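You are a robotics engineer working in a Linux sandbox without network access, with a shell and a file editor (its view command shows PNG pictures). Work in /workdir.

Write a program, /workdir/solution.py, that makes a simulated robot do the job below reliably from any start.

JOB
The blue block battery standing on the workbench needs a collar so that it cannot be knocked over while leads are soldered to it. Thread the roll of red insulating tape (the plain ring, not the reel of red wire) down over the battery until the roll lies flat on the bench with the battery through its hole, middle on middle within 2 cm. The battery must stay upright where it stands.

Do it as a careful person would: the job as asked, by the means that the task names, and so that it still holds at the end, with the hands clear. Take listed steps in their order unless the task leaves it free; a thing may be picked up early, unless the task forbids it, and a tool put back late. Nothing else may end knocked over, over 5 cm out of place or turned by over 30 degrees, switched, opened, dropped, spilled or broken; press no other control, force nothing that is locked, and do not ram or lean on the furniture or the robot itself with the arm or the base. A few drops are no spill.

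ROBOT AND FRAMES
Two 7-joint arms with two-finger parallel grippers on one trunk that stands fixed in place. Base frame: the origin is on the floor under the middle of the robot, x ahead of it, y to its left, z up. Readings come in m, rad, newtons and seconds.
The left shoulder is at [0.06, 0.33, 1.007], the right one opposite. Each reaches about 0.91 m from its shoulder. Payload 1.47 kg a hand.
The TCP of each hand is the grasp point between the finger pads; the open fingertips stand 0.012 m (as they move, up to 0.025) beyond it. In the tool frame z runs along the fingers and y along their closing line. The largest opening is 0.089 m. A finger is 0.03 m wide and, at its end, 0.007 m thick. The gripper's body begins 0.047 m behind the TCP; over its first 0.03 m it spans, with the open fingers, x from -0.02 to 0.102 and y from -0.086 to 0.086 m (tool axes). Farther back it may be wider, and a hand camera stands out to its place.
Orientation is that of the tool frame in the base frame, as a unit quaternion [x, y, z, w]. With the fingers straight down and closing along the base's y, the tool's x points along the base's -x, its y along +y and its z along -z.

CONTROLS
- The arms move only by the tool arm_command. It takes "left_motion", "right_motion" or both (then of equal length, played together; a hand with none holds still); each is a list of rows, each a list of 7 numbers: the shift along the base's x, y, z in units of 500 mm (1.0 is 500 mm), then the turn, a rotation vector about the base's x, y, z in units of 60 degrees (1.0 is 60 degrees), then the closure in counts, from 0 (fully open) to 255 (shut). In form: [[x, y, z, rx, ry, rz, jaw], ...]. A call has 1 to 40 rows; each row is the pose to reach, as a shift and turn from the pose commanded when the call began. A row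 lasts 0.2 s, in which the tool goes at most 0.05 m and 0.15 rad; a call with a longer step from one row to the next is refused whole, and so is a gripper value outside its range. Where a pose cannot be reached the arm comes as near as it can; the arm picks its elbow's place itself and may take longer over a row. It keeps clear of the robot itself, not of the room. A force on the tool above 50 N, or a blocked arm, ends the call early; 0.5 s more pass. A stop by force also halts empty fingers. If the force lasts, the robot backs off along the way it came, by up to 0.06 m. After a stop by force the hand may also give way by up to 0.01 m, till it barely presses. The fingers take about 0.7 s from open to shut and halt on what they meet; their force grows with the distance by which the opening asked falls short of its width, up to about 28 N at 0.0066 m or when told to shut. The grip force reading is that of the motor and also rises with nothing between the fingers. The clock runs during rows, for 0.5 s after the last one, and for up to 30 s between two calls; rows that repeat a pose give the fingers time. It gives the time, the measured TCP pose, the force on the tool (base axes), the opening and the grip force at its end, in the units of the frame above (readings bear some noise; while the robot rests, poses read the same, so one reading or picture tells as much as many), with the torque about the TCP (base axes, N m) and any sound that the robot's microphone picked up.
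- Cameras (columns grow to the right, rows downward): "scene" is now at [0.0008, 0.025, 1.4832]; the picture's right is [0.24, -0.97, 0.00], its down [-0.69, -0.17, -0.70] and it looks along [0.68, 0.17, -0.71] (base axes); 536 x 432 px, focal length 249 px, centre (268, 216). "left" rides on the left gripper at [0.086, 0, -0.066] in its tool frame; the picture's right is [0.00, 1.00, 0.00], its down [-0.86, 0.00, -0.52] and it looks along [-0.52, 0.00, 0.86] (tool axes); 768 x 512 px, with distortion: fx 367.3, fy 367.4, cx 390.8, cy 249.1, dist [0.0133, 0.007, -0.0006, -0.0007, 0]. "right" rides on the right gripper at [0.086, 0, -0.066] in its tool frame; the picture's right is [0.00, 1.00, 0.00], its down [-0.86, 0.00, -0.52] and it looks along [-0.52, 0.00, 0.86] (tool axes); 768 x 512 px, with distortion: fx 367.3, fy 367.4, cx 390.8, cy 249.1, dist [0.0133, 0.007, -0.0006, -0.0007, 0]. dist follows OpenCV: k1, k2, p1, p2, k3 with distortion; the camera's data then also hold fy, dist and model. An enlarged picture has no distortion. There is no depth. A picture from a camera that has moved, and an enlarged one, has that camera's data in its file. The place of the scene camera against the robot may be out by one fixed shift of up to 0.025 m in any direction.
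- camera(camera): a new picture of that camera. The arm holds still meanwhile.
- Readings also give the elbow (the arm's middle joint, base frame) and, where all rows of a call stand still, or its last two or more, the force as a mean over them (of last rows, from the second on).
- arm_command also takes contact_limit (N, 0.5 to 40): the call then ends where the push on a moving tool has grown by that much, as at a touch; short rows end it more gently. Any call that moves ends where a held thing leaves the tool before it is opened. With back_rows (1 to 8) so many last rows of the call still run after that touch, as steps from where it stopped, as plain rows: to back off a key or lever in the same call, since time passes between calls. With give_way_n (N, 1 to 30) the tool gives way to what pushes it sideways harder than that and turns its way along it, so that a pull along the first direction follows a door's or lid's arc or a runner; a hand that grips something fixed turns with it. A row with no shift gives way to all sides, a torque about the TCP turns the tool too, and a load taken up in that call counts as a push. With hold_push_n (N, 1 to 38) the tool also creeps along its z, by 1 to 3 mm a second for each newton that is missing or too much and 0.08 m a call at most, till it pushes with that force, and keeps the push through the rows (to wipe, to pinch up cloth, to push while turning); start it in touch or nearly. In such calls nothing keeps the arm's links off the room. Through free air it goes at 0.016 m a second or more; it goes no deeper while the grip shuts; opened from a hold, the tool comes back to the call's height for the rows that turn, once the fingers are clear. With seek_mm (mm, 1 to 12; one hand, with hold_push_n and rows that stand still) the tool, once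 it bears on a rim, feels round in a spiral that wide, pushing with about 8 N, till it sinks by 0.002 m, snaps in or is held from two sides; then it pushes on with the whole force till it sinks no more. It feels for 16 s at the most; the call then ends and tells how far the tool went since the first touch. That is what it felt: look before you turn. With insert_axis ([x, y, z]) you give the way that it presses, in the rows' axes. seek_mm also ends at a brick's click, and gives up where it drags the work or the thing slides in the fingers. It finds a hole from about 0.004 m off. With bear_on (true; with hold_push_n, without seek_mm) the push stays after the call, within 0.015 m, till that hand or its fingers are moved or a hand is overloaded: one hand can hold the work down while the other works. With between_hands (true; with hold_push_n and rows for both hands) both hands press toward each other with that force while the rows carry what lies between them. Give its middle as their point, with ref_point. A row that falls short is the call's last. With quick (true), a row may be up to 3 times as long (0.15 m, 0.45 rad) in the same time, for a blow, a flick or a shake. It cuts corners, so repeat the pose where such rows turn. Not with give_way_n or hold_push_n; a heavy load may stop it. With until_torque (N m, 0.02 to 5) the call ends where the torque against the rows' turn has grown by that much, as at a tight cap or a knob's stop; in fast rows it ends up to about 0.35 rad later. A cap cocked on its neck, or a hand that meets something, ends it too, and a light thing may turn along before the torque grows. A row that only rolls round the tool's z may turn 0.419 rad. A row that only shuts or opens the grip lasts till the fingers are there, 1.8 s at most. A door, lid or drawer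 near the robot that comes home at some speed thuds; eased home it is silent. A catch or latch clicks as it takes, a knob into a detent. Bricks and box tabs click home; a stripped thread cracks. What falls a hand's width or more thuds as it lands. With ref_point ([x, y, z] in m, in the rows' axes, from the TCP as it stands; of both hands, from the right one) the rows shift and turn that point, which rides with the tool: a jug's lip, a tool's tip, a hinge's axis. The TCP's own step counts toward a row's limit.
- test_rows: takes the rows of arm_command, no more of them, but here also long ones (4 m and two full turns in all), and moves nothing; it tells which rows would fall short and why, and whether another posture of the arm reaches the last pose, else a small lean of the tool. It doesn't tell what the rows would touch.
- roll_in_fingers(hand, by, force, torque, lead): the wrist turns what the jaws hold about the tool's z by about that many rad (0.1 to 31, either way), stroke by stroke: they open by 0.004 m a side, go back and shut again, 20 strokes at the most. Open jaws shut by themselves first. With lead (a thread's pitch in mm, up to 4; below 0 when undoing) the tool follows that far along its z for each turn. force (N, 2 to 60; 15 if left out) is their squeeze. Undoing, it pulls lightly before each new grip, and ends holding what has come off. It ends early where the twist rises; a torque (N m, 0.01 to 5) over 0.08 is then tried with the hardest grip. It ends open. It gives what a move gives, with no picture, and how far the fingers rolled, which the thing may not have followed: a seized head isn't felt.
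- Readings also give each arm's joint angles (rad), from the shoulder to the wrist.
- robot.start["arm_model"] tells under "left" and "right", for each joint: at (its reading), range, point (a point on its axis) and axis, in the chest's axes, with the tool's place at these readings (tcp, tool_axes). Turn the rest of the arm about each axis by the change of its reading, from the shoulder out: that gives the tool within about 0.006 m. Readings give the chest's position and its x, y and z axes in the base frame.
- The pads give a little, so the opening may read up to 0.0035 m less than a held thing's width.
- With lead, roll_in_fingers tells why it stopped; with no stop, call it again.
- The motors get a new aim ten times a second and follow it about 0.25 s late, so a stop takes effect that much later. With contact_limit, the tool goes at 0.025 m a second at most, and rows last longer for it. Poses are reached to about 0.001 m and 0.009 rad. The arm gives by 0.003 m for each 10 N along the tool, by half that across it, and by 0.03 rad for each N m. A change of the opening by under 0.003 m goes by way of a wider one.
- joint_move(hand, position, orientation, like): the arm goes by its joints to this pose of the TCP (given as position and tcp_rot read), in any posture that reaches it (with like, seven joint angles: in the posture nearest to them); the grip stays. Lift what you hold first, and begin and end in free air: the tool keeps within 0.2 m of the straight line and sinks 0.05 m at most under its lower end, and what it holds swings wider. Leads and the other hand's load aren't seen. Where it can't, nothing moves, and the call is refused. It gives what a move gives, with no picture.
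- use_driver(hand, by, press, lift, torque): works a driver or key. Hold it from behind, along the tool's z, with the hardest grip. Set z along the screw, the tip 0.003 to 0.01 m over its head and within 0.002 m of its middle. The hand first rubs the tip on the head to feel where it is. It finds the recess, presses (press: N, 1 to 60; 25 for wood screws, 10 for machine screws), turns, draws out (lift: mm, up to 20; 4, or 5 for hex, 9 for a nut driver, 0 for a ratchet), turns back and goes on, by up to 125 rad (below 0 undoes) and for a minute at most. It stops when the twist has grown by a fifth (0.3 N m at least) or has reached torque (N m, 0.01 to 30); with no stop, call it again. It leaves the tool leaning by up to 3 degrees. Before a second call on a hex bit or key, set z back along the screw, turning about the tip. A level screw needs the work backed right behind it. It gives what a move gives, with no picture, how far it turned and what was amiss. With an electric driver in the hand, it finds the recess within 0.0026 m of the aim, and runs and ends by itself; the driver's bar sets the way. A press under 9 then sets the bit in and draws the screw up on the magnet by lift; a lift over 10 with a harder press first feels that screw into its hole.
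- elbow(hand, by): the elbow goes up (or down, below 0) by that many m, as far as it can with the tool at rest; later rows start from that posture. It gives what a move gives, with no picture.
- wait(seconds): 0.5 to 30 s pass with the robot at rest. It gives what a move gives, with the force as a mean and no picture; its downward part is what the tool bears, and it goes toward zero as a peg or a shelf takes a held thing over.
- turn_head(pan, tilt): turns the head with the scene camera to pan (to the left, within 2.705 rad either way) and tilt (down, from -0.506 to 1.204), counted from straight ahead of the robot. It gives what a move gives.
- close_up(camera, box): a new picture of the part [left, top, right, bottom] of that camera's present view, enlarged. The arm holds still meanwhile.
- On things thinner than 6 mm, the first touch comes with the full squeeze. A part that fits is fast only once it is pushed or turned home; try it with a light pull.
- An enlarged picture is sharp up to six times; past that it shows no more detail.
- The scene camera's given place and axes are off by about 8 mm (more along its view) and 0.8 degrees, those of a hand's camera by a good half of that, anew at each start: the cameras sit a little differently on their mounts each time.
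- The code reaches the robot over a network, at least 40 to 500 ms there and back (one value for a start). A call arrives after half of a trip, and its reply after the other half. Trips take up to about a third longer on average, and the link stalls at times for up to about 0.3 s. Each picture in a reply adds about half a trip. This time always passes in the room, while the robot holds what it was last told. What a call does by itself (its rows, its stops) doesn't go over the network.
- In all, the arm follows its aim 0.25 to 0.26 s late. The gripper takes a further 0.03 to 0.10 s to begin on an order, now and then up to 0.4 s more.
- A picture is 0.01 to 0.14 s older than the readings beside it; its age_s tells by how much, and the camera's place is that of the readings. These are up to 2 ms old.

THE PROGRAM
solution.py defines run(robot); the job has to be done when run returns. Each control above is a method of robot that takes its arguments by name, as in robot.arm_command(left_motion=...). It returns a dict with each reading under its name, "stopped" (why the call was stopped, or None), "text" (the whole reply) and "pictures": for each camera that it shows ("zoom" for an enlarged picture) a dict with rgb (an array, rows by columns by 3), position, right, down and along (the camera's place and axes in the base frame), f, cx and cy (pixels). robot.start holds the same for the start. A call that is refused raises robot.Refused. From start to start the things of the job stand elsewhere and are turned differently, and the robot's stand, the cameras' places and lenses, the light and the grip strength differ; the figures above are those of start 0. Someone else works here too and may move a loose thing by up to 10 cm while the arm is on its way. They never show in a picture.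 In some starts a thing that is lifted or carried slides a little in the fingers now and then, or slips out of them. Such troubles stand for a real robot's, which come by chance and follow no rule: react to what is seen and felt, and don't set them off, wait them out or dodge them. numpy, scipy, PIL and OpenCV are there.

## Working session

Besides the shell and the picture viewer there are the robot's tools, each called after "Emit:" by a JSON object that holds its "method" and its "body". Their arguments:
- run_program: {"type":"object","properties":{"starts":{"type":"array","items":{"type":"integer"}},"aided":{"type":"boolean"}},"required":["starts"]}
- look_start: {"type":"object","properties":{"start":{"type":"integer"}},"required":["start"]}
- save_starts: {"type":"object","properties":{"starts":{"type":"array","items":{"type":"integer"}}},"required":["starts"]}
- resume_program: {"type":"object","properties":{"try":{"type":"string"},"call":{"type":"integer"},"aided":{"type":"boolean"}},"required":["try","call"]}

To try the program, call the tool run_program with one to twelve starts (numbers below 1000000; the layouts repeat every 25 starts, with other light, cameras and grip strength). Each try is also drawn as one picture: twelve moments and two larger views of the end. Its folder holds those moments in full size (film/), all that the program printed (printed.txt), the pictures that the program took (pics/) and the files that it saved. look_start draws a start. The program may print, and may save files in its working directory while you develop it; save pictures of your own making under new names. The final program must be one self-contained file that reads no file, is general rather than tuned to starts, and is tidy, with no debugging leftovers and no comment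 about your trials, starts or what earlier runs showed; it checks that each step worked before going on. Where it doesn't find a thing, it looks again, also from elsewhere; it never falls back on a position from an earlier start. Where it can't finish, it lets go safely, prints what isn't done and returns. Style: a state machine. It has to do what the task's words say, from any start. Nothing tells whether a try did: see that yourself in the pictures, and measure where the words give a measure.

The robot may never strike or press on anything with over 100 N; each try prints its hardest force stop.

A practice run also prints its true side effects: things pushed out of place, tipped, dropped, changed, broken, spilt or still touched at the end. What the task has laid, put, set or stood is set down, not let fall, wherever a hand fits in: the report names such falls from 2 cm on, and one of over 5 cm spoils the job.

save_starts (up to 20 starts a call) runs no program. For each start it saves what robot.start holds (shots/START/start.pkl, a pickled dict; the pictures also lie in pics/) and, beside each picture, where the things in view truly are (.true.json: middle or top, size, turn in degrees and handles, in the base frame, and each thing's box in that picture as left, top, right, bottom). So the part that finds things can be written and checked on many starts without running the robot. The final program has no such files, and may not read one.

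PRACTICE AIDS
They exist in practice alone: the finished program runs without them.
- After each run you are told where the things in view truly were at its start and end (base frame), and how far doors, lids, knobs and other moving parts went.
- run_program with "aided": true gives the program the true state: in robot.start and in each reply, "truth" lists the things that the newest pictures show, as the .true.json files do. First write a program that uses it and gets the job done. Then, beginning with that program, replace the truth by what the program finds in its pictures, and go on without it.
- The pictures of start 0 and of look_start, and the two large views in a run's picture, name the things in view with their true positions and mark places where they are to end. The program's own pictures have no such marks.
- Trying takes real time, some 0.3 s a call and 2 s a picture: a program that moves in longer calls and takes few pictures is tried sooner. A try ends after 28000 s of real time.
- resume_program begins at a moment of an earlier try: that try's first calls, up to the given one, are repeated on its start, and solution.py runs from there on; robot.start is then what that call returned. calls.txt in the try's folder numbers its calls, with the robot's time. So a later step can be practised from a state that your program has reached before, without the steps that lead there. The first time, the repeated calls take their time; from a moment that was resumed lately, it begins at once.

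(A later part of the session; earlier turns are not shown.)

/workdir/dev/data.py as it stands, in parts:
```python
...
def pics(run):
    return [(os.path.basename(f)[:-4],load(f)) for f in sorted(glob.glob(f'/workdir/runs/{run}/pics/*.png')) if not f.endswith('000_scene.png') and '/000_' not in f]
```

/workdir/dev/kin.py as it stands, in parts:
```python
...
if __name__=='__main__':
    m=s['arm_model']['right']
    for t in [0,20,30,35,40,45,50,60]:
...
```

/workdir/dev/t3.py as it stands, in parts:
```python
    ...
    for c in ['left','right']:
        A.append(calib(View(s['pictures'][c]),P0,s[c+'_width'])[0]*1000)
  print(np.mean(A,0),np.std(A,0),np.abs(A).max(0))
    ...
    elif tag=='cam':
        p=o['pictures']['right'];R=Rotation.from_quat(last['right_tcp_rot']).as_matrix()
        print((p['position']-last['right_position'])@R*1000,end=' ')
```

View /tmp/m.png

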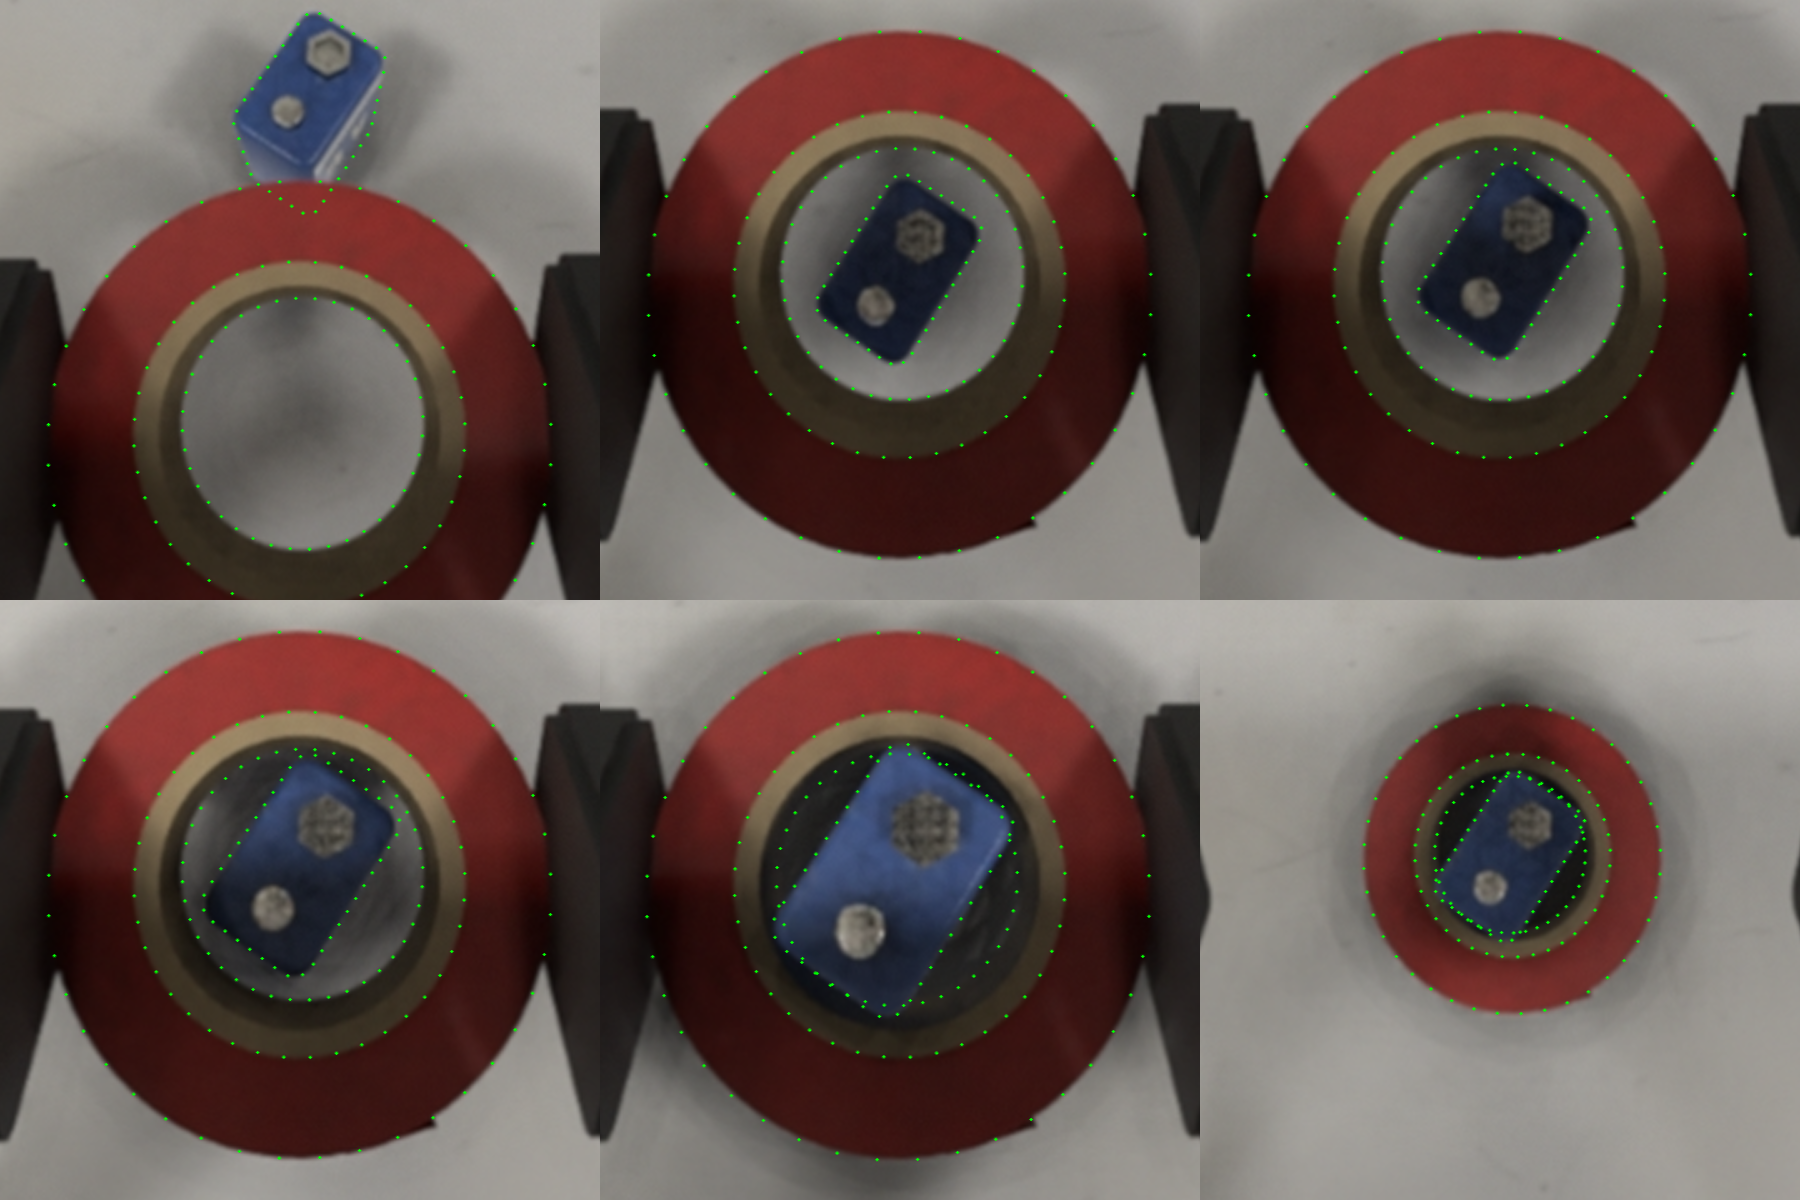

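```bash
cd /workdir; cat > solution.py <<'E'
"""Thread the roll of red tape down over the upright block battery.

The roll is gripped across its rim with the hand leaning forward, so that the hand's camera looks down
through the hole. Roll and battery are then measured in the same picture and brought onto one axis.
Lengths are in metres, angles in radians, places in the base frame unless said otherwise.
"""

from dataclasses import dataclass

import cv2
import numpy as np
from scipy import ndimage
from scipy.spatial.transform import Rotation

UP = np.array([0.0, 0.0, 1.0])

# The two things.
ROLL_RADIUS, CORE_RADIUS, HOLE_RADIUS, ROLL_HEIGHT = 0.031, 0.0204, 0.01725, 0.019
BATTERY_LENGTH, BATTERY_WIDTH, BATTERY_CORNER = 0.0265, 0.0175, 0.0028
BATTERY_BODY, BATTERY_HEIGHT = 0.045, 0.0485

# The robot.
FULL_OPENING, FINGER_WIDTH, FINGER_THICKNESS = 0.089, 0.03, 0.007
WRIST_BEHIND_TCP, WRIST_OFFSET, WRIST_NEAREST, WRIST_FARTHEST = 0.247, 0.076, 0.22, 0.643
CAMERA_IN_TOOL = np.array([0.0863, 0.0, -0.0657])
CAMERA_AXES_IN_TOOL = np.array([[0.0, 1.0, 0.0], [-0.8558, 0.0, -0.5173], [-0.5173, 0.0, 0.8558]])

# The way of working. Heights are those of the roll's underside over the bench.
PICK_OPENING, GRIP_OPENING, RELEASE_OPENING = 0.079, 0.051, 0.072
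FINGER_GAP = 0.003
CARRY_HEIGHT, ENTRY_HEIGHT, ENGAGED_HEIGHT = BATTERY_HEIGHT + 0.011, BATTERY_HEIGHT + 0.004, BATTERY_BODY - 0.010
STAND_OFF = 0.10
BEST_TILT = np.radians(45)
THREADING_TILTS = np.radians([45, 40, 50])
ALL_TILTS = np.radians([45, 40, 50, 30, 20, 10])
SCAN_TILT, SCAN_HEIGHT = np.radians(38), 0.16
SCAN_STEPS = ((0.08, 0.07), (0.08, -0.07), (0.0, 0.0))  # the camera's place: back and sideways from the thing
LOOKOUTS = (  # for the left hand, from its shoulder: the TCP, heading and tilt; mirrored for the right
    ((0.44, -0.05, 0.11), -0.40, 1.01),
    ((0.54, -0.12, 0.09), -0.10, 0.80),
    ((0.44, -0.10, 0.16), -0.50, 0.55),
    ((0.46, 0.00, 0.13), 0.20, 0.95),
)
MOST_STEPS, MOST_SURVEYS = 90, 12


class Trouble(Exception):
    """A step went wrong in a way that calls for a fresh look at everything."""


# ---------------------------------------------------------------- shapes

def turn(vector):
    return Rotation.from_rotvec(vector).as_matrix()


def direction(heading):
    return np.array([np.cos(heading), np.sin(heading), 0.0])


def apart(one, other):
    """The level distance between two places."""
    return float(np.linalg.norm((one - other)[:2]))


def tool_axes(heading, tilt):
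    """The hand with its closing line level, its fingers leaning towards the heading, its camera on top."""
    x = direction(heading) * np.cos(tilt) + UP * np.sin(tilt)
    z = direction(heading) * np.sin(tilt) - UP * np.cos(tilt)
    return np.column_stack([x, np.cross(z, x), z])


def fingertip(opening):
    """How far the fingertips stand beyond the TCP."""
    return float(np.interp(opening, [0.0, 0.04, 0.062, 0.078, FULL_OPENING], [0.025, 0.024, 0.0204, 0.016, 0.012]))


def circle(radius, z, count=72):
    angle = np.linspace(0, 2 * np.pi, count, endpoint=False)
    return np.column_stack([radius * np.cos(angle), radius * np.sin(angle), np.full(count, z)])


def battery_shape():
    half = np.array([BATTERY_LENGTH, BATTERY_WIDTH, 2 * BATTERY_CORNER]) / 2 - BATTERY_CORNER
    return np.vstack([half * (a, b, 0) + circle(BATTERY_CORNER, z, 16)
                      for a in (-1, 1) for b in (-1, 1) for z in (0, BATTERY_BODY)])


def fingertip_shape(side, opening):
    """The end of one finger with its pad, in the tool frame."""
    half, tip = FINGER_WIDTH / 2, fingertip(opening)
    back = [(x, y, z) for x in (0.002 - half, half) for y in (0.002, FINGER_THICKNESS) for z in (-0.012, 0)]
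    pad = [(x, 0, z) for x in (0.0015 - half, half - 0.0015) for z in (-0.012, -0.0008)]
    return (np.array(back + pad) + (0, opening / 2, tip)) * (1, side, 1)


def gripper_shape(opening):
    """Points on those parts of the gripper that come near the bench, in the tool frame."""
    behind_tip = np.arange(0, 0.07, 0.006)
    thickness = np.interp(behind_tip, [0, 0.015, 0.04, 0.06], [FINGER_THICKNESS, 0.010, 0.018, 0.042])
    fingers = [(x, side * (opening / 2 + y), fingertip(opening) - back)
               for back, thick in zip(behind_tip, thickness) for y in (0, thick / 2, thick)
               for x in np.linspace(-FINGER_WIDTH / 2, FINGER_WIDTH / 2, 4) for side in (-1, 1)]
    body = [(x, y, z) for x, z in ((-0.02, -0.047), (0.02, -0.047), (-0.025, -0.07), (-0.04, -0.095), (-0.04, -0.12))
            for y in np.linspace(-0.06, 0.06, 13)]
    return np.array(fingers + body)


ROLL_SHAPE = np.vstack([circle(ROLL_RADIUS, 0), circle(ROLL_RADIUS, ROLL_HEIGHT)])
CORE_SHAPE = circle(CORE_RADIUS, ROLL_HEIGHT)
MOUTH_SHAPE = circle(HOLE_RADIUS, 0)
BATTERY_SHAPE = battery_shape()


@dataclass
class Pose:
    """Where a thing is: the middle of its underside, its axes, and how well a picture bore that out."""
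    foot: np.ndarray
    axes: np.ndarray
    score: float = 0.0

    def put(self, shape):
        return self.foot + shape @ self.axes.T

    def levelling(self):
        """The turn, as a rotation vector, that would set the thing upright."""
        axis = np.cross(self.axes[:, 2], UP)
        sine = np.linalg.norm(axis)
        return axis * np.arctan2(sine, self.axes[2, 2]) / max(sine, 1e-9)


# ---------------------------------------------------------------- seeing

class View:
    """A picture, undistorted and with the bench's colour taken as white, and the camera that took it."""

    def __init__(self, picture):
        self.focal = np.array([picture["f"], picture.get("fy", picture["f"])])
        self.centre = np.array([picture["cx"], picture["cy"]])
        self.axes = np.array([picture["right"], picture["down"], picture["along"]])
        self.place = np.array(picture["position"], float)
        self.matrix = np.array([[self.focal[0], 0, self.centre[0]], [0, self.focal[1], self.centre[1]], [0, 0, 1]])
        rgb = np.ascontiguousarray(picture["rgb"], np.float32)
        maps = cv2.initUndistortRectifyMap(self.matrix, np.array(picture.get("dist", np.zeros(5)), float), None,
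                                           self.matrix, rgb.shape[1::-1], cv2.CV_32FC1)
        rgb = cv2.remap(rgb, *maps, cv2.INTER_LINEAR, borderMode=cv2.BORDER_REPLICATE)
        some = rgb[::4, ::4].reshape(-1, 3)
        pale = some[(some.min(1) > 0.78 * some.max(1)) & (some.min(1) > 0.5 * np.percentile(some, 80))]
        white = np.median(pale if len(pale) > 100 else some, 0) + 1
        rgb = cv2.GaussianBlur(rgb / white, (0, 0), 0.7)
        r, g, b = cv2.split(rgb)
        self.grey, self.redness, self.blueness = (r + g + b) / 3, r - (g + b) / 2, b - (r + g) / 2
        self.red = (r > 1.6 * g) & (r - g > 0.06) & (g - b < 0.25 * (r - g))
        self.blue = (b > 1.3 * g) & (b > 1.4 * r) & (b - g > 0.05)
        bare = (rgb.min(2) > 0.8 * rgb.max(2)) & (self.grey > 0.48)
        self.bare = cv2.erode(ndimage.median_filter(bare.astype(np.uint8), 3), np.ones((3, 3), np.uint8))

    def project(self, points):
        local = (points - self.place) @ self.axes.T
        return self.centre + self.focal * local[..., :2] / np.maximum(local[..., 2:], 1e-3)

    def ray(self, pixel):
        return np.append((pixel - self.centre) / self.focal, 1) @ self.axes

    def on_level(self, pixel, z):
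        ray = self.ray(pixel)
        return self.place + ray * (z - self.place[2]) / ray[2]


def sample(image, pixels):
    pixels = pixels.astype(np.float32)
    return cv2.remap(image, pixels[..., 0], pixels[..., 1], cv2.INTER_LINEAR, borderMode=cv2.BORDER_REPLICATE)


def outline(view, points, count=96):
    """Evenly spread points on a convex shape's outline, and their outward normals in the picture."""
    pixels = view.project(points)
    hull = cv2.convexHull(pixels.astype(np.float32), returnPoints=False)[:, 0]
    hull = np.append(hull, hull[0])
    sides = np.diff(pixels[hull], axis=0)
    lengths = np.maximum(np.linalg.norm(sides, axis=1), 1e-9)
    along = np.append(0, np.cumsum(lengths))
    at = (np.arange(count) + 0.5) / count * along[-1]
    side = np.searchsorted(along, at) - 1
    normals = np.column_stack([sides[side, 1], -sides[side, 0]]) / lengths[side, None]
    return np.column_stack([np.interp(at, along, points[hull, k]) for k in range(3)]), normals


def find_edges(image, pixels, normals, reach):
    """How far along each normal the image falls most steeply, and how steeply."""
    steps = np.arange(-reach - 1, reach + 1.01, 0.5)
    profile = sample(image, pixels[:, None] + steps[:, None] * normals[:, None])
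    fall = -2 * ndimage.gaussian_filter1d(profile, 1.5, axis=1, order=1, mode="nearest")
    best = np.argmax(fall[:, 1:-1], axis=1) + 1
    before, peak, after = (fall[np.arange(len(best)), best + k] for k in (-1, 0, 1))
    between = (after - before) / np.maximum(2 * (2 * peak - before - after), 1e-9)
    return steps[best] + 0.5 * np.clip(between, -1, 1), np.where(peak >= np.maximum(before, after), peak, 0)


def fit(view, pose, contours, free, reaches):
    """Move a pose till its contours lie on the picture's edges.

    A contour is a convex shape with an image that is higher inside it than outside. free names the shifts
    (0 to 2) and turns (3 to 5) allowed. Blur moves all edges alike, which is fitted as well. The score is
    the share of the contours that ends on an edge.
    """
    units = np.array([0.001, 0.001, 0.001, 0.03, 0.03, 0.03])
    damping = np.diag([0.02] * len(free) + [8.0])
    blur = 0.0
    for reach in reaches:
        slopes, misses, usable = [], [], []
        for shape, image in contours:
            points, normals = outline(view, pose.put(shape))
            pixels = view.project(points)
            miss, strength = find_edges(image, pixels + blur * normals, normals, reach)
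            moves = [*np.eye(3), *(np.cross(axis, points - pose.foot) for axis in np.eye(3))]
            columns = [100 * np.sum((view.project(points + 0.01 * units[k] * moves[k]) - pixels) * normals, 1) for k in free]
            slopes.append(np.column_stack(columns + [np.ones(len(points))]))
            misses.append(miss + blur)
            usable.append(strength > max(0.008, 0.15 * np.percentile(strength, 80)))
        slopes, misses, usable = np.vstack(slopes), np.concatenate(misses), np.concatenate(usable)
        step = np.append(np.zeros(len(free)), blur)
        for _ in range(4):
            weights = usable / (1 + ((misses - slopes @ step) / (0.35 * reach)) ** 2)
            step = np.linalg.solve(slopes.T @ (slopes * weights[:, None]) + damping, slopes.T @ (misses * weights))
        change = np.zeros(6)
        change[list(free)] = step[:-1]
        change *= units
        blur = float(np.clip(step[-1], -1.5, 1.5))
        score = float(np.mean(usable & (np.abs(misses - slopes @ np.append(step[:-1], blur)) < 1.0)))
        pose = Pose(pose.foot + change[:3], turn(change[3:]) @ pose.axes, score)
    return pose


def blobs(mask, smallest):
    """The convex outlines of a mask's patches."""
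    joined = cv2.morphologyEx(mask.astype(np.uint8), cv2.MORPH_CLOSE, np.ones((5, 5), np.uint8))
    patches = cv2.findContours(joined, cv2.RETR_EXTERNAL, cv2.CHAIN_APPROX_SIMPLE)[0]
    hulls = [cv2.convexHull(patch).astype(np.float32) for patch in patches]
    return [hull for hull in hulls if cv2.contourArea(hull) >= smallest]


def middle(hull):
    moments = cv2.moments(hull)
    return np.array([moments["m10"], moments["m01"]]) / max(moments["m00"], 1e-9)


def silhouette(view, points):
    return cv2.convexHull(view.project(points).astype(np.float32))


def overlap(one, other):
    shared = cv2.intersectConvexConvex(one, other)[0]
    return shared / max(cv2.contourArea(one) + cv2.contourArea(other) - shared, 1e-9)


def lay_over(view, hull, shape, axes, level=None):
    """Place a shape so that it covers a patch: standing on the level, or else as far off as its size says."""
    inner, pixel, depth = axes @ shape.mean(0), middle(hull), 0.3
    for _ in range(4):
        centre = view.place + depth * view.ray(pixel) if level is None else view.on_level(pixel, level + inner[2])
        pose = Pose(centre - inner, axes)
        seen = silhouette(view, pose.put(shape))
        pixel = pixel + middle(hull) - middle(seen)
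        depth *= np.sqrt(cv2.contourArea(seen) / cv2.contourArea(hull))
    pose.score = overlap(hull, seen)
    return pose


def roll_contours(view):
    return [(ROLL_SHAPE, view.redness), (CORE_SHAPE, -view.redness)]


def find_rolls(view):
    """Red rings that lie about flat and have the tape's proportions."""
    found = []
    for hull in blobs(view.red, 250):
        pose = lay_over(view, hull, ROLL_SHAPE, np.eye(3))
        if pose.score > 0.7:
            wide = max(3.0, 0.06 * np.sqrt(cv2.contourArea(hull)))
            pose = fit(view, pose, roll_contours(view), (0, 1, 2), (wide, wide, 3, 2, 2))
            if pose.score < 0.8:
                leaning = fit(view, pose, roll_contours(view), range(5), (wide, wide, wide, 3, 2, 2))
                pose = leaning if leaning.score > pose.score + 0.1 else pose
            found.append(pose)
    return [pose for pose in found if pose.score > 0.55]


def find_held_roll(view, guess):
    """The roll in the fingers. The lower rim of its hole, seen against the bench, tells how it leans."""
    guesses = [guess] + [pose for pose in find_rolls(view) if np.linalg.norm(pose.foot - guess.foot) < 0.04]
    best = None
    for pose in guesses:
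        pose = fit(view, pose, roll_contours(view), (0, 1, 2), (12, 8, 4))
        pose = fit(view, pose, roll_contours(view) + [(MOUTH_SHAPE, view.grey)], range(5), (12, 8, 5, 3, 2, 2))
        best = pose if best is None or pose.score > best.score else best
    return best if best.score > 0.45 else None


def fit_battery(view, guess, reach):
    """The battery near a guess; its score also counts how much of its outline is blue inside."""
    pose = fit(view, guess, [(BATTERY_SHAPE, view.blueness)], (0, 1, 5), (reach, 0.6 * reach, 3, 2, 2))
    inside = np.zeros(view.blue.shape, np.uint8)
    cv2.fillConvexPoly(inside, np.round(silhouette(view, pose.put(BATTERY_SHAPE))).astype(np.int32), 1)
    blue = np.count_nonzero(view.blue & (inside > 0)) / max(np.count_nonzero(inside), 1)
    pose.score *= min(1.0, blue / 0.4)
    return pose


def find_batteries(view, level):
    """Blue patches that have the outline of the battery standing on the bench."""
    found = []
    for hull in blobs(view.blue, 80):
        if view.ray(middle(hull))[2] < -0.3:
            pose = max((lay_over(view, hull, BATTERY_SHAPE, turn(UP * yaw), level) for yaw in np.arange(12) * np.pi / 12),
                       key=lambda pose: pose.score)
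            if pose.score > 0.5:
                found.append(fit_battery(view, pose, 5))
    return [pose for pose in found if pose.score > 0.4]


def camera_shift(view, opening):
    """How far the camera sits off its given place, in its own axes, told by where it sees the fingertips."""
    axes = view.axes.T @ CAMERA_AXES_IN_TOOL
    tcp = view.place - axes @ CAMERA_IN_TOOL
    shapes = [fingertip_shape(side, opening) for side in (-1, 1)]
    points, normals = map(np.vstack, zip(*(outline(view, tcp + shape @ axes.T, 24) for shape in shapes)))
    across, along = np.arange(-0.014, 0.0141, 0.001), np.arange(-0.025, 0.0251, 0.002)
    trials = np.stack(np.meshgrid(across, across, along), -1).reshape(-1, 3) @ view.axes
    pixels = view.project(points + trials[:, None])
    dark = np.clip((0.5 - view.grey) / 0.2, 0, 1)
    best = np.argmax(np.mean(2 * sample(dark, pixels - 3 * normals) - sample(dark, pixels + 3 * normals), axis=1))
    pose = fit(view, Pose(tcp + trials[best], axes), [(shape, -view.grey) for shape in shapes], (0, 1, 2), (6, 4, 3, 2, 2))
    return view.axes @ (tcp - pose.foot), pose.score


class Clutter:
    """The space over the bench, in layers. It is free where some picture sees bare bench through it."""

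    CORNER, CELL, CELLS = np.array([0.2, -0.7]), 0.0025, (560, 360)
    HEIGHTS = np.arange(0.004, 0.105, 0.008)

    def __init__(self, views, level, taken=(), standing=()):
        """taken: (place, radius) of things to be left out; standing: (place, radius, height) of things to add."""
        self.level = level
        self.places = self.CORNER + self.CELL * np.stack(np.indices(self.CELLS[::-1]), -1)
        kept = np.ones(self.places.shape[:2], bool)
        for place, radius in taken:
            kept &= np.linalg.norm(self.places - place[:2], axis=-1) > radius
        self.distances = np.zeros((len(self.HEIGHTS), *kept.shape), np.float32)
        full = np.zeros_like(kept)
        for k, height in reversed(list(enumerate(self.HEIGHTS))):
            full |= kept & ~np.any([self.seen_through(view, level + height) for view in views], axis=0)
            for place, radius, top in standing:
                if height < top:
                    full |= np.linalg.norm(self.places - place[:2], axis=-1) < radius
            self.distances[k] = self.CELL * cv2.distanceTransform((~full).astype(np.uint8), cv2.DIST_L2, 5)

    def seen_through(self, view, z):
        cell_to_ray = np.column_stack([(0, self.CELL, 0), (self.CELL, 0, 0), np.append(self.CORNER, z) - view.place])
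        ahead = (self.places - view.place[:2]) @ view.axes[2, :2] + (z - view.place[2]) * view.axes[2, 2] > 0
        return ahead & (cv2.warpPerspective(view.bare, view.matrix @ view.axes @ cell_to_ray, self.CELLS,
                                            flags=cv2.INTER_NEAREST | cv2.WARP_INVERSE_MAP) > 0)

    def room(self, points):
        """The least level distance from these points to anything that stands about as high as they are."""
        layer = np.searchsorted(self.HEIGHTS, points[:, 2] - self.level - 0.008)
        cell = np.clip(np.round((points[:, :2] - self.CORNER) / self.CELL).astype(int), 0, np.array(self.CELLS[::-1]) - 1)
        low = layer < len(self.HEIGHTS)
        return float(np.min(self.distances[layer[low], cell[low, 0], cell[low, 1]], initial=0.1))


# ---------------------------------------------------------------- moving

class Arm:
    """One arm with its hand and camera. place and axes are the pose last commanded."""

    def __init__(self, robot, side):
        self.robot, self.side = robot, side
        self.mirror = 1 if side == "left" else -1
        model = robot.start["arm_model"][side]
        self.shoulder = np.array(robot.start["chest position"]) + model["point"][0]
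        self.first_joint_sense = model["axis"][0][2]
        self.shift, self.shift_score = np.zeros(3), 0.0
        self.opening = FULL_OPENING
        self.lookout = None
        self.read(robot.start)
        self.place, self.axes = self.measured

    def read(self, reply):
        self.measured = (np.array(reply[self.side + "_position"]),
                         Rotation.from_quat(reply[self.side + "_tcp_rot"]).as_matrix())
        self.width = reply[self.side + "_width"]

    def grips_roll(self):
        return self.opening == GRIP_OPENING and abs(self.width - 2 * ROLL_RADIUS) < 0.005

    def bearing(self, place):
        return float(np.arctan2(*(place - self.shoulder)[1::-1]))

    def stretch(self, place, axes):
        """How far the wrist is from the shoulder at a pose of the tool."""
        flange = (place - WRIST_BEHIND_TCP * axes[:, 2] - self.shoulder) @ axes
        return float(np.hypot(flange[2], np.hypot(flange[0], flange[1]) - WRIST_OFFSET))

    def strain(self, place, axes):
        """0 for an easy pose, about 1 at the ends of the arm's reach, infinite beyond them."""
        stretch = self.stretch(place, axes)
        if not WRIST_NEAREST < stretch < WRIST_FARTHEST:
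            return np.inf
        return max(0.0, (stretch - 0.6) / (WRIST_FARTHEST - 0.6), (0.4 - stretch) / (0.4 - WRIST_NEAREST)) ** 2

    def swing(self, place, axes):
        """Go by the joints through free air, ending with the elbow up and the wrist untwisted."""
        while self.stretch(place, axes) > WRIST_FARTHEST - 0.01:
            place = place - 0.005 * direction(self.bearing(place))
        first = self.first_joint_sense * self.bearing(place - WRIST_BEHIND_TCP * axes[:, 2])
        self.lookout = None
        reply = self.robot.joint_move(hand=self.side, position=place.tolist(), like=[first, 0.1, 0, 2.0, 0, 0.1, 0],
                                      orientation=Rotation.from_matrix(axes).as_quat().tolist())
        self.read(reply)
        self.place, self.axes = place, axes
        if reply["stopped"] or np.linalg.norm(self.measured[0] - place) > 0.01:
            self.place, self.axes = self.measured
            raise Trouble(f"the {self.side} arm didn't get where it was sent: {reply['stopped']}")

    def go_to_lookout(self, index):
        if self.lookout != index:
            offset, heading, tilt = LOOKOUTS[index]
            self.swing(self.shoulder + np.multiply(offset, (1, self.mirror, 1)), tool_axes(heading * self.mirror, tilt))
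            self.lookout = index

    def move(self, place, axes=None, step=0.02, guard=None):
        """Go in a straight line, step a row. With guard, stop at a touch of that force and return False."""
        axes = self.axes if axes is None else axes
        held = self.grips_roll()
        shift, twist = place - self.place, Rotation.from_matrix(axes @ self.axes.T).as_rotvec()
        count = int(np.ceil(max(np.linalg.norm(shift) / step, np.linalg.norm(twist) / 0.07, 1)))
        if count > 38:
            return (self.move(self.place + shift / 2, turn(twist / 2) @ self.axes, step, guard)
                    and self.move(place, axes, step, guard))
        whole = np.concatenate([shift / 0.5, twist / np.radians(60)])
        jaw = round(255 * (1 - self.opening / FULL_OPENING))
        rows = [[*(whole * min(k, count) / count).tolist(), jaw] for k in range(1, count + 2)]
        self.lookout = None
        reply = self.robot.arm_command(**{self.side + "_motion": rows}, **({"contact_limit": guard} if guard else {}))
        self.read(reply)
        short = np.linalg.norm(self.measured[0] - place) > 0.008
        if reply["stopped"] or short:
            self.place, self.axes = self.measured
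        else:
            self.place, self.axes = place, axes
        if held and self.opening == GRIP_OPENING and not self.grips_roll():
            raise Trouble("the roll slipped out of the fingers")
        if (reply["stopped"] and not guard) or (short and not reply["stopped"]):
            raise Trouble(f"the {self.side} arm didn't get where it was sent: {reply['stopped']}")
        return not reply["stopped"]

    def rise(self, z):
        if z > self.place[2] + 0.002:
            self.move(np.append(self.place[:2], z))

    def set_opening(self, opening):
        self.opening = opening
        row = [0.0] * 6 + [round(255 * (1 - opening / FULL_OPENING))]
        self.read(self.robot.arm_command(**{self.side + "_motion": [row] * 4}))

    def look(self):
        view = View(self.robot.camera(camera=self.side)["pictures"][self.side])
        if self.shift_score < 0.33 and self.opening == FULL_OPENING:
            shift, score = camera_shift(view, self.width)
            if score > max(0.25, self.shift_score):
                self.shift, self.shift_score = shift, score
        view.place += self.shift @ view.axes
        return view


@dataclass
class Grasp:
    """A pose of one hand round the roll as it lies on the bench, with the room about the gripper."""
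    arm: Arm
    heading: float
    tilt: float
    room: float
    cost: float

    def axes(self):
        return tool_axes(self.heading, self.tilt)

    def place(self, foot):
        """The TCP's place at which the pads' lowest corners come down beside the roll's middle."""
        lowest = fingertip(2 * ROLL_RADIUS) * np.cos(self.tilt) + FINGER_WIDTH / 2 * np.sin(self.tilt)
        return foot - 0.0035 * direction(self.heading) + (lowest + FINGER_GAP) * UP


def best_grasp(arm, foot, tilts, opening, clutter):
    """The reachable hand pose about a place on the bench that keeps best clear of everything else."""
    shape = gripper_shape(opening)
    best = Grasp(arm, arm.bearing(foot), tilts[0], 0.0, np.inf)
    for tilt in tilts:
        for swerve in np.radians(np.arange(-70, 71, 5)):
            grasp = Grasp(arm, arm.bearing(foot) + swerve, tilt, 0.0, np.inf)
            place, axes = grasp.place(foot), grasp.axes()
            strain = max(arm.strain(place, axes), arm.strain(place + CARRY_HEIGHT * UP, axes))
            grasp.room = clutter.room(place + shape @ axes.T)
            grasp.cost = strain + 1.5 * swerve ** 2 + 2 * abs(tilt - BEST_TILT) + 12 * max(0.0, 1 - grasp.room / 0.018) ** 2
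            best = grasp if grasp.cost < best.cost else best
    return best


# ---------------------------------------------------------------- the job

class Job:
    """The state machine. Each state is a method that returns the next one, or None at the end."""

    DETOUR_COST = 5.0

    def __init__(self, robot):
        self.robot = robot
        self.arms = [Arm(robot, "left"), Arm(robot, "right")]
        self.arm = self.arms[0]
        self.level, self.level_measured = None, False
        self.roll = self.battery = None
        self.in_hand = None  # the held roll's pose in the tool frame
        self.pick_grasp = self.thread_grasp = None
        self.views, self.doubted, self.blocked = [], [], []
        self.surveys = self.fruitless = self.detours = self.jams = 0
        self.detour = False
        self.done = False
        self.reason = "too many steps were needed"

    def run(self):
        state = self.survey
        for _ in range(MOST_STEPS):
            if state is None:
                break
            state = self.attempt(state)
        if not self.done:
            self.attempt(self.recover)
            print(f"Not done: the roll of tape doesn't lie round the battery; {self.reason}.")
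        else:
            print("Done: the roll of tape lies flat on the bench round the upright battery.")

    def attempt(self, state):
        print(state.__name__)
        try:
            return state()
        except (Trouble, self.robot.Refused) as trouble:
            print(f"  trouble: {trouble}")
            return self.survey if state == self.recover and self.in_hand is None else self.recover

    def stop(self, reason):
        self.reason = reason

    # -- finding the things

    def survey(self):
        """Look over the bench with both hands' cameras, from other places each time that this fails."""
        self.surveys += 1
        if self.surveys > MOST_SURVEYS:
            return self.stop("it went wrong too often")
        for arm in sorted(self.arms, key=lambda arm: arm is not self.arm):
            arm.go_to_lookout(self.fruitless % len(LOOKOUTS))
        self.views = [arm.look() for arm in self.arms]
        self.roll = self.likeliest([pose for view in self.views for pose in find_rolls(view) if self.at_bench_height(pose)])
        if self.roll is not None and not self.level_measured:
            self.level = self.roll.foot[2]
        self.battery = None if self.level is None else self.likeliest(
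            [pose for view in self.views for pose in find_batteries(view, self.level)])
        if self.roll is None or self.battery is None:
            return self.look_elsewhere("roll" if self.roll is None else "battery")
        return self.inspect_battery

    def look_elsewhere(self, name):
        self.fruitless += 1
        return self.survey if self.fruitless < 2 * len(LOOKOUTS) else self.stop(f"the {name} wasn't found")

    def at_bench_height(self, pose):
        if self.level_measured:
            return -0.03 < pose.foot[2] - self.level < 0.08
        return -0.45 < pose.foot[2] - self.arm.shoulder[2] < 0.0

    def likeliest(self, poses):
        """The sighting within reach with the best support from all pictures; places found wanting count less."""
        def support(pose):
            agreed = sum(other.score for other in poses if apart(other.foot, pose.foot) < 0.03)
            doubts = sum(apart(place, pose.foot) < 0.03 for place in self.doubted)
            return (agreed + pose.score) * 0.2 ** doubts
        near = [pose for pose in poses if min(apart(pose.foot, arm.shoulder) for arm in self.arms) < 0.93]
        return max(near, key=support, default=None)

    def take_arm(self, arm):
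        """Make this the working arm and get the other out of its way."""
        other, = (each for each in self.arms if each is not arm)
        other.go_to_lookout(0)
        self.arm = arm

    def scan(self, foot):
        """Pictures of a place from three sides, by the arm best placed for the whole job; the last from above."""
        def strain(arm, place):
            return arm.strain(place + 0.03 * UP, tool_axes(arm.bearing(place), BEST_TILT))

        def cost(arm):
            return (min(strain(arm, foot), 100 + apart(foot, arm.shoulder))
                    + sum(min(strain(arm, pose.foot), 10) for pose in (self.roll, self.battery)))

        self.take_arm(min(self.arms, key=cost))
        heading = self.arm.bearing(foot)
        axes = tool_axes(heading, SCAN_TILT)
        over = np.append((foot - axes @ CAMERA_IN_TOOL)[:2], self.level + SCAN_HEIGHT)
        views = []
        for back, side in SCAN_STEPS:
            self.arm.swing(over - back * direction(heading) + side * axes[:, 1], axes)
            views.append(self.arm.look())
        self.views += views
        return views

    def inspect_battery(self):
        """Confirm the battery from close by: it must stand at one place in pictures from different sides."""
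        expected = self.battery.foot
        views = self.scan(expected)
        seen = [pose for view in views for pose in find_batteries(view, self.level)]
        sure = [pose for pose in find_batteries(views[-1], self.level)
                if pose.score > 0.6 and sum(apart(pose.foot, other.foot) < 0.012 for other in seen) > 1]
        if not sure:
            self.doubted.append(expected)
            return self.look_elsewhere("battery")
        self.battery = max(sure, key=lambda pose: pose.score)
        return self.survey if apart(self.battery.foot, expected) > 0.03 else self.inspect_roll

    def inspect_roll(self):
        """Confirm the roll from close by. Its size in the picture gives the bench's height."""
        expected = self.roll.foot
        view = self.scan(expected)[-1]
        roll = self.roll_near(view, expected, 0.15)
        if roll is None:
            self.doubted.append(expected)
            return self.look_elsewhere("roll")
        self.roll = roll
        if apart(roll.foot, expected) > 0.03:
            return self.survey
        if not self.level_measured:
            self.level, self.level_measured = roll.foot[2], True
            self.battery.foot[2] = self.level
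        self.fruitless = 0
        return self.finish if self.is_threaded(view) else self.plan

    def roll_near(self, view, place, radius):
        rolls = [pose for pose in find_rolls(view) if apart(pose.foot, place) < radius and self.at_bench_height(pose)]
        return max(rolls, key=lambda pose: pose.score, default=None)

    def track_battery(self, view):
        """Measure the battery anew near its last place. Returns whether it is there."""
        guesses = [self.battery] + [pose for pose in find_batteries(view, self.level) if apart(pose.foot, self.battery.foot) < 0.015]
        best = max((fit_battery(view, guess, 7) for guess in guesses), key=lambda pose: pose.score)
        if best.score > 0.5:
            self.battery = best
        return best.score > 0.5

    def is_threaded(self, view):
        if apart(self.roll.foot, self.battery.foot) > 0.015 or not self.track_battery(view):
            return False
        off, raised = apart(self.roll.foot, self.battery.foot), self.roll.foot[2] - self.level
        print(f"  middles {1000 * off:.1f} mm apart, the roll {1000 * raised:.1f} mm over the bench")
        return off < 0.009 and raised < 0.005

    # -- planning

    def clutter_at_roll(self):
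        return Clutter(self.views, self.level, [(self.roll.foot, ROLL_RADIUS + 0.007)],
                       [(self.battery.foot, BATTERY_LENGTH / 2 + 0.002, BATTERY_HEIGHT + 0.004)])

    def clutter_at_battery(self):
        return Clutter(self.views, self.level, [(self.roll.foot, ROLL_RADIUS + 0.007), (self.battery.foot, ROLL_RADIUS)])

    def plan(self):
        """Choose hand, tilt and headings. If no one grip serves at both ends, the roll goes by a free spot."""
        at_roll, at_battery = self.clutter_at_roll(), self.clutter_at_battery()
        pairs = [(best_grasp(arm, self.roll.foot, [tilt], PICK_OPENING, at_roll),
                  best_grasp(arm, self.battery.foot, [tilt], RELEASE_OPENING, at_battery))
                 for arm in self.arms for tilt in THREADING_TILTS]
        pick, thread = min(pairs, key=lambda pair: pair[0].cost + pair[1].cost)
        any_pick = min((best_grasp(arm, self.roll.foot, ALL_TILTS, PICK_OPENING, at_roll) for arm in self.arms),
                       key=lambda grasp: grasp.cost)
        any_thread = min((pair[1] for pair in pairs), key=lambda grasp: grasp.cost)
        if np.isinf(any_pick.cost + any_thread.cost):
            return self.stop("the roll or the battery is out of reach")
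        self.detour = pick.cost + thread.cost > any_pick.cost + any_thread.cost + self.DETOUR_COST * (1 + self.detours)
        self.pick_grasp, self.thread_grasp = (any_pick, any_thread) if self.detour else (pick, thread)
        for name, grasp in (("pick", self.pick_grasp), ("thread", self.thread_grasp)):
            print(f"  {name}: {grasp.arm.side} hand, heading {np.degrees(grasp.heading):.0f}, "
                  f"tilt {np.degrees(grasp.tilt):.0f} degrees, {1000 * grasp.room:.0f} mm of room")
        return self.approach

    # -- picking the roll up

    def approach(self):
        """Lower the open fingers beside the roll, looking on the way whether it still lies there."""
        grasp, planned = self.pick_grasp, self.roll.foot
        self.take_arm(grasp.arm)
        self.arm.swing(np.append(grasp.place(planned)[:2], self.level + SCAN_HEIGHT), grasp.axes())
        self.arm.set_opening(PICK_OPENING)
        for height, step, guard in ((CARRY_HEIGHT + 0.01, 0.02, None), (0.027, 0.005, 4.0), (0.0, 0.003, 3.0)):
            if not self.arm.move(grasp.place(self.roll.foot) + height * UP, grasp.axes(), step, guard):
                raise Trouble("the fingers met something on the way down to the roll")
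            roll = self.roll_near(self.arm.look(), planned, 0.012)
            if roll is None:
                raise Trouble("the roll is no longer where it lay")
            self.roll = Pose(np.append(roll.foot[:2], max(roll.foot[2], self.level - 0.002)), roll.axes)
        return self.grip

    def grip(self):
        self.arm.set_opening(GRIP_OPENING)
        if not self.arm.grips_roll():
            raise Trouble("the fingers didn't close on the roll")
        self.note_in_hand(self.roll)
        self.arm.rise(self.arm.place[2] + self.level + CARRY_HEIGHT - self.roll.foot[2])
        self.look_at_held_roll()
        return self.set_aside if self.detour else self.carry

    def note_in_hand(self, roll):
        place, axes = self.arm.measured
        self.in_hand = Pose((roll.foot - place) @ axes, axes.T @ roll.axes)

    def held_roll(self):
        place, axes = self.arm.measured
        return Pose(place + axes @ self.in_hand.foot, axes @ self.in_hand.axes)

    def look_at_held_roll(self):
        """Measure how the roll now sits in the fingers. Returns the picture."""
        view = self.arm.look()
        roll = find_held_roll(view, self.held_roll())
        if roll is None:
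            raise Trouble("the roll isn't seen in the fingers")
        self.note_in_hand(roll)
        return view

    def bring_roll(self, place, height, heading=None, step=0.02, guard=None):
        """Move the held roll, level, to a height over a place on the bench."""
        levelling = self.held_roll().levelling()
        axes = self.arm.axes if np.linalg.norm(levelling) < np.radians(1.5) else turn(levelling) @ self.arm.axes
        if heading is not None:
            axes = turn(UP * (heading - np.arctan2(axes[0, 1], -axes[1, 1]))) @ axes
        return self.arm.move(np.append(place[:2], self.level + height) - axes @ self.in_hand.foot, axes, step, guard)

    # -- threading

    def carry(self):
        """Bring the roll to just short of the battery and see whether that still stands there."""
        heading = self.thread_grasp.heading
        self.bring_roll(self.battery.foot - STAND_OFF * direction(heading), CARRY_HEIGHT, heading, 0.025)
        return self.align if self.track_battery(self.look_at_held_roll()) else self.seek_battery

    def seek_battery(self):
        """The battery has gone from its place: look for it and plan anew, with the roll in the hand."""
        self.bring_roll(self.held_roll().foot, CARRY_HEIGHT)
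        here, axes = self.held_roll().foot, self.arm.axes
        for back, side in ((0.0, 0.0), (0.05, 0.06), (0.05, -0.06)):
            self.bring_roll(here - back * np.cross(UP, axes[:, 1]) + side * axes[:, 1], CARRY_HEIGHT)
            view = self.look_at_held_roll()
            self.views.append(view)
            near = [pose for pose in find_batteries(view, self.level) if pose.score > 0.6 and apart(pose.foot, self.battery.foot) < 0.15]
            if near:
                self.battery = max(near, key=lambda pose: pose.score)
                grasp = best_grasp(self.arm, self.battery.foot, [self.thread_grasp.tilt], RELEASE_OPENING, self.clutter_at_battery())
                if grasp.cost > self.DETOUR_COST:
                    break
                self.thread_grasp = grasp
                return self.carry
        return self.set_aside

    def align(self):
        """Hover over the battery and shift till it is seen in the middle of the hole."""
        self.bring_roll(self.battery.foot, CARRY_HEIGHT, step=0.015)
        aim = self.battery.foot
        for attempt in range(9):
            if not self.track_battery(self.look_at_held_roll()):
                return self.carry
            roll = self.held_roll()
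            off = apart(roll.foot, self.battery.foot)
            low = roll.foot[2] - self.level < ENTRY_HEIGHT + 0.003
            if low and off < 0.0007 + 0.0001 * attempt and np.linalg.norm(roll.levelling()) < np.radians(2.5):
                print(f"  {1000 * off:.1f} mm off")
                return self.thread
            lag = self.arm.place - self.arm.measured[0]
            aim = self.battery.foot + 0.6 * lag
            if not self.bring_roll(aim, ENTRY_HEIGHT if off < 0.004 else CARRY_HEIGHT, step=0.003, guard=2.5):
                self.arm.rise(self.arm.place[2] + 0.008)
        raise Trouble("the hole couldn't be brought over the battery")

    def lower_roll(self, height, step, guard, aside=np.zeros(3)):
        return self.arm.move(self.arm.place + aside + (self.level + height - self.held_roll().foot[2]) * UP, None, step, guard)

    def thread(self):
        """Lower the roll over the battery's top, look, and go on down till it bears on the bench."""
        if not self.lower_roll(ENGAGED_HEIGHT, 0.002, 2.0):
            return self.back_off
        if not self.track_battery(self.look_at_held_roll()):
            return self.back_off
        off = (self.battery.foot - self.held_roll().foot) * (1, 1, 0)
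        if np.linalg.norm(off) > 0.008:
            return self.back_off
        self.lower_roll(-0.005, 0.003, 2.5, 0.6 * off)
        return self.release if self.held_roll().foot[2] - self.level < 0.012 else self.back_off

    def back_off(self):
        """The roll met something too early: draw it straight up again."""
        self.jams += 1
        self.arm.move(self.arm.place + (self.level + CARRY_HEIGHT - self.held_roll().foot[2]) * UP, step=0.005)
        return self.align if self.jams % 4 else self.set_aside

    def let_go(self):
        self.arm.set_opening(RELEASE_OPENING)
        self.in_hand = None
        self.arm.move(self.arm.place + (CARRY_HEIGHT + 0.01) * UP, step=0.012)

    def release(self):
        """Let go, lift the hand and see how the roll lies."""
        self.let_go()
        view = self.arm.look()
        roll = self.roll_near(view, self.battery.foot, 0.02)
        if roll is None:
            raise Trouble("the roll isn't seen at the battery")
        self.roll = roll
        if not self.is_threaded(view):
            raise Trouble("the roll doesn't lie flat round the battery")
        return self.finish

    def finish(self):
        self.done = True
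        self.arm.rise(self.level + SCAN_HEIGHT)
        self.arm.go_to_lookout(0)

    # -- setting the roll down elsewhere

    def free_spot(self):
        """A wide patch of bare bench, clear of the battery, that this hand and the threading hand reach well."""
        clutter = Clutter(self.views, self.level, [(self.roll.foot, ROLL_RADIUS + 0.007)])
        here, best, least = self.held_roll().foot, None, np.inf
        for (x, y), room in zip(clutter.places[::6, ::6].reshape(-1, 2), clutter.distances[0, ::6, ::6].ravel()):
            spot = np.array([x, y, self.level])
            if room < 0.045 or apart(spot, self.battery.foot) < 0.12 or any(apart(spot, place) < 0.06 for place in self.blocked):
                continue
            cost = 2 * apart(spot, here) + 40 * max(0.0, 0.085 - room) + sum(
                arm.strain(spot + 0.03 * UP, tool_axes(arm.bearing(spot), tilt))
                for arm, tilt in ((self.arm, self.pick_grasp.tilt), (self.thread_grasp.arm, BEST_TILT)))
            best, least = (spot, cost) if cost < least else (best, least)
        return best

    def set_aside(self):
        """Lay the roll on a free spot, to be gripped afresh."""
        self.detours += 1
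        self.bring_roll(self.held_roll().foot, CARRY_HEIGHT)
        for _ in range(4):
            spot = self.free_spot()
            if spot is None:
                break
            heading = self.arm.bearing(spot)
            self.bring_roll(spot - STAND_OFF * direction(heading), CARRY_HEIGHT, heading, 0.025)
            view = self.arm.look()
            patch = np.vstack([spot + circle(radius, 0, 48) for radius in np.arange(0.005, 0.041, 0.005)])
            if np.mean(sample(view.bare, view.project(patch)[None])) > 0.97:
                self.bring_roll(spot, CARRY_HEIGHT)
                self.lower_roll(-0.008, 0.004, 3.0)
                if abs(self.held_roll().foot[2] - self.level) < 0.015:
                    self.let_go()
                    return self.recover
                self.bring_roll(spot, CARRY_HEIGHT)
            self.blocked.append(spot)
        self.lower_roll(-0.008, 0.004, 3.0)
        self.let_go()
        return self.recover

    def recover(self):
        """Lay down what is held, take the hand up out of harm's way and open it."""
        if self.in_hand is not None and self.arm.grips_roll():
            return self.set_aside
        self.in_hand = None
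        if self.arm.opening == GRIP_OPENING:
            self.arm.set_opening(RELEASE_OPENING)
        if self.level is not None:
            self.arm.rise(self.level + SCAN_HEIGHT)
        self.arm.set_opening(FULL_OPENING)
        return self.survey


def run(robot):
    Job(robot).run()
E
cat > dev/t5.py <<'E'
import sys,time;sys.path.insert(0,'/workdir/dev');sys.path.insert(0,'/workdir')
from solution import *;from data import *
np.set_printoptions(precision=1,suppress=True,linewidth=200)
ims=[]
for s in [4,9,7,8,6,11]:
    T,B=[np.r_[x,0.8] for x in TR[s]];sh={};V=[]
    for n,p in pics(f'004_start{s}'):
        v=View(p);h=n[4:]
        if h not in sh:
            t=time.time();sh[h]=camera_shift(v,0.0888);print('   cal',h,sh[h][0]*1000,round(sh[h][1],2),round(time.time()-t,2))
        v.place+=sh[h][0]@v.axes;V.append(v)
        rs=find_rolls(v);bs=find_batteries(v,0.8)
        if s in(4,9,11):print(s,n,' R:',*[f'{(r.foot-T)*1000} {r.score:.2f}' for r in rs],' B:',*[f'{(b.foot-B)[:2]*1000} {b.score:.2f}' for b in bs])
    t=time.time();c=Clutter(V,0.8);print(time.time()-t)
    Hm=(c.distances==0).sum(0)
    im=cv2.applyColorMap((Hm*19).astype(np.uint8),cv2.COLORMAP_JET)[::-1,::-1]
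    ims.append(cv2.resize(im[20:300,100:460],None,fx=1.7,fy=1.7,interpolation=cv2.INTER_NEAREST))
cv2.imwrite('/tmp/m.png',np.vstack([np.hstack(ims[:3]),np.hstack(ims[3:])]))
E
python3 dev/t5.py
```

```text
   cal left [ 1.5 -7.8  1.9] 0.42 0.09
4 004_left  R: [ 17.5 -19.2 -21.2] 1.00  B: [-2.   2.3] 0.92
   cal right [ 3.1 -0.2 14.2] 0.48 0.05
4 005_right  R: [  6.2   2.1 -13.7] 0.97  B: [-5.8 -1.7] 0.73
4 007_right  R: [ 0.1  0.7 -4.9] 0.93  B:
4 010_right  R: [-0.2  1.4 -3.7] 0.93  B:
4 012_right  R: [-1.1  0.9 -2.2] 1.00  B: [ 149.7 -127.4] 0.48
4 014_right  R: [-1.   0.5 -1.5] 0.99  B:
4 020_left  R:  B: [0.2 0.7] 1.00
4 022_left  R: [ 4.1 -5.3 -6.8] 0.73  B: [-0.6  0.5] 0.97
4 024_left  R:  B: [-0. -0.] 1.00
4 027_left  R:  B: [ 0.9 -0.4] 0.82
0.17482781410217285
   cal left [ 4.7 -4.4 -4. ] 0.56 0.05
9 004_left  R: [ 14.6  -6.5 -16.4] 0.96  B: [ 2.5 -0.2] 0.97
   cal right [ 1.9 -3.4  8.6] 0.46 0.05
9 005_right  R: [ 11.3  14.9 -15. ] 0.99  B: [0.4 3.8] 0.91
9 007_left  R: [ 2.5 -1.5 -5. ] 0.86  B:
9 009_left  R: [ 2.7  0.  -5.9] 0.92  B: [ 0.8 -0.5] 1.00
9 012_left  R: [ 1.  -0.8 -2.9] 1.00  B: [ 1.5 -1. ] 0.90
9 014_left  R: [ 0.8 -0.7 -2.5] 1.00  B:
9 019_left  R: [ 4.3 -1.  -6.3] 0.98  B: [ 0.9 -0.3] 0.97
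9 021_left  R: [ 5.2  0.8 -6.6] 0.97  B: [ 0.9 -0.3] 0.84
9 024_left  R: [ 2.8 -0.2 -5.5] 0.94  B: [ 0.7 -0.8] 0.99
9 026_left  R: [ 1.8 -0.2 -3.8] 0.93  B: [ 0.7 -1.2] 1.00
0.1710810661315918
   cal left [-2.7  0.8 -2. ] 0.42 0.05
   cal right [ 4.8 -5.   4.1] 0.54 0.05
0.16602349281311035
   cal left [-0.7  0.8 -6.7] 0.54 0.07
   cal right [-4.2  5.8  0.5] 0.55 0.05
0.17246603965759277
   cal left [-2.9  1.   0.9] 0.52 0.05
   cal right [1.8 1.7 7.7] 0.44 0.05
0.18075037002563477
   cal left [-5.3 -1.2 -3.2] 0.58 0.05
11 004_left  R: [  1.6  -8.  -11.8] 0.98  B: [-0.8 -0.7] 1.00
   cal right [-2.6 -0.6 -1. ] 0.54 0.05
11 005_right  R: [  7.    6.2 -11.5] 0.95  B: [3.7 0.2] 0.96
11 007_left  R: [ 0.6 -2.1 -5.5] 0.90  B:
11 009_left  R: [ 1.6 -1.4 -7. ] 0.87  B:
11 012_left  R: [ 0.  -1.1 -3. ] 1.00  B:
11 014_left  R: [-0.1 -0.8 -2.4] 1.00  B:
11 019_left  R: [ 0.7 -5.  -6.2] 0.97  B: [-0.3  0.1] 1.00
11 021_left  R: [ 2.  -4.3 -6.8] 0.98  B: [ 0.1 -0.7] 0.89
11 024_left  R: [ 0.1 -3.9 -5.2] 0.97  B: [ 0.4 -0.5] 0.97
11 026_left  R: [ 0.1 -3.  -4.3] 0.98  B: [1.2 0. ] 0.99
0.16197443008422852
```

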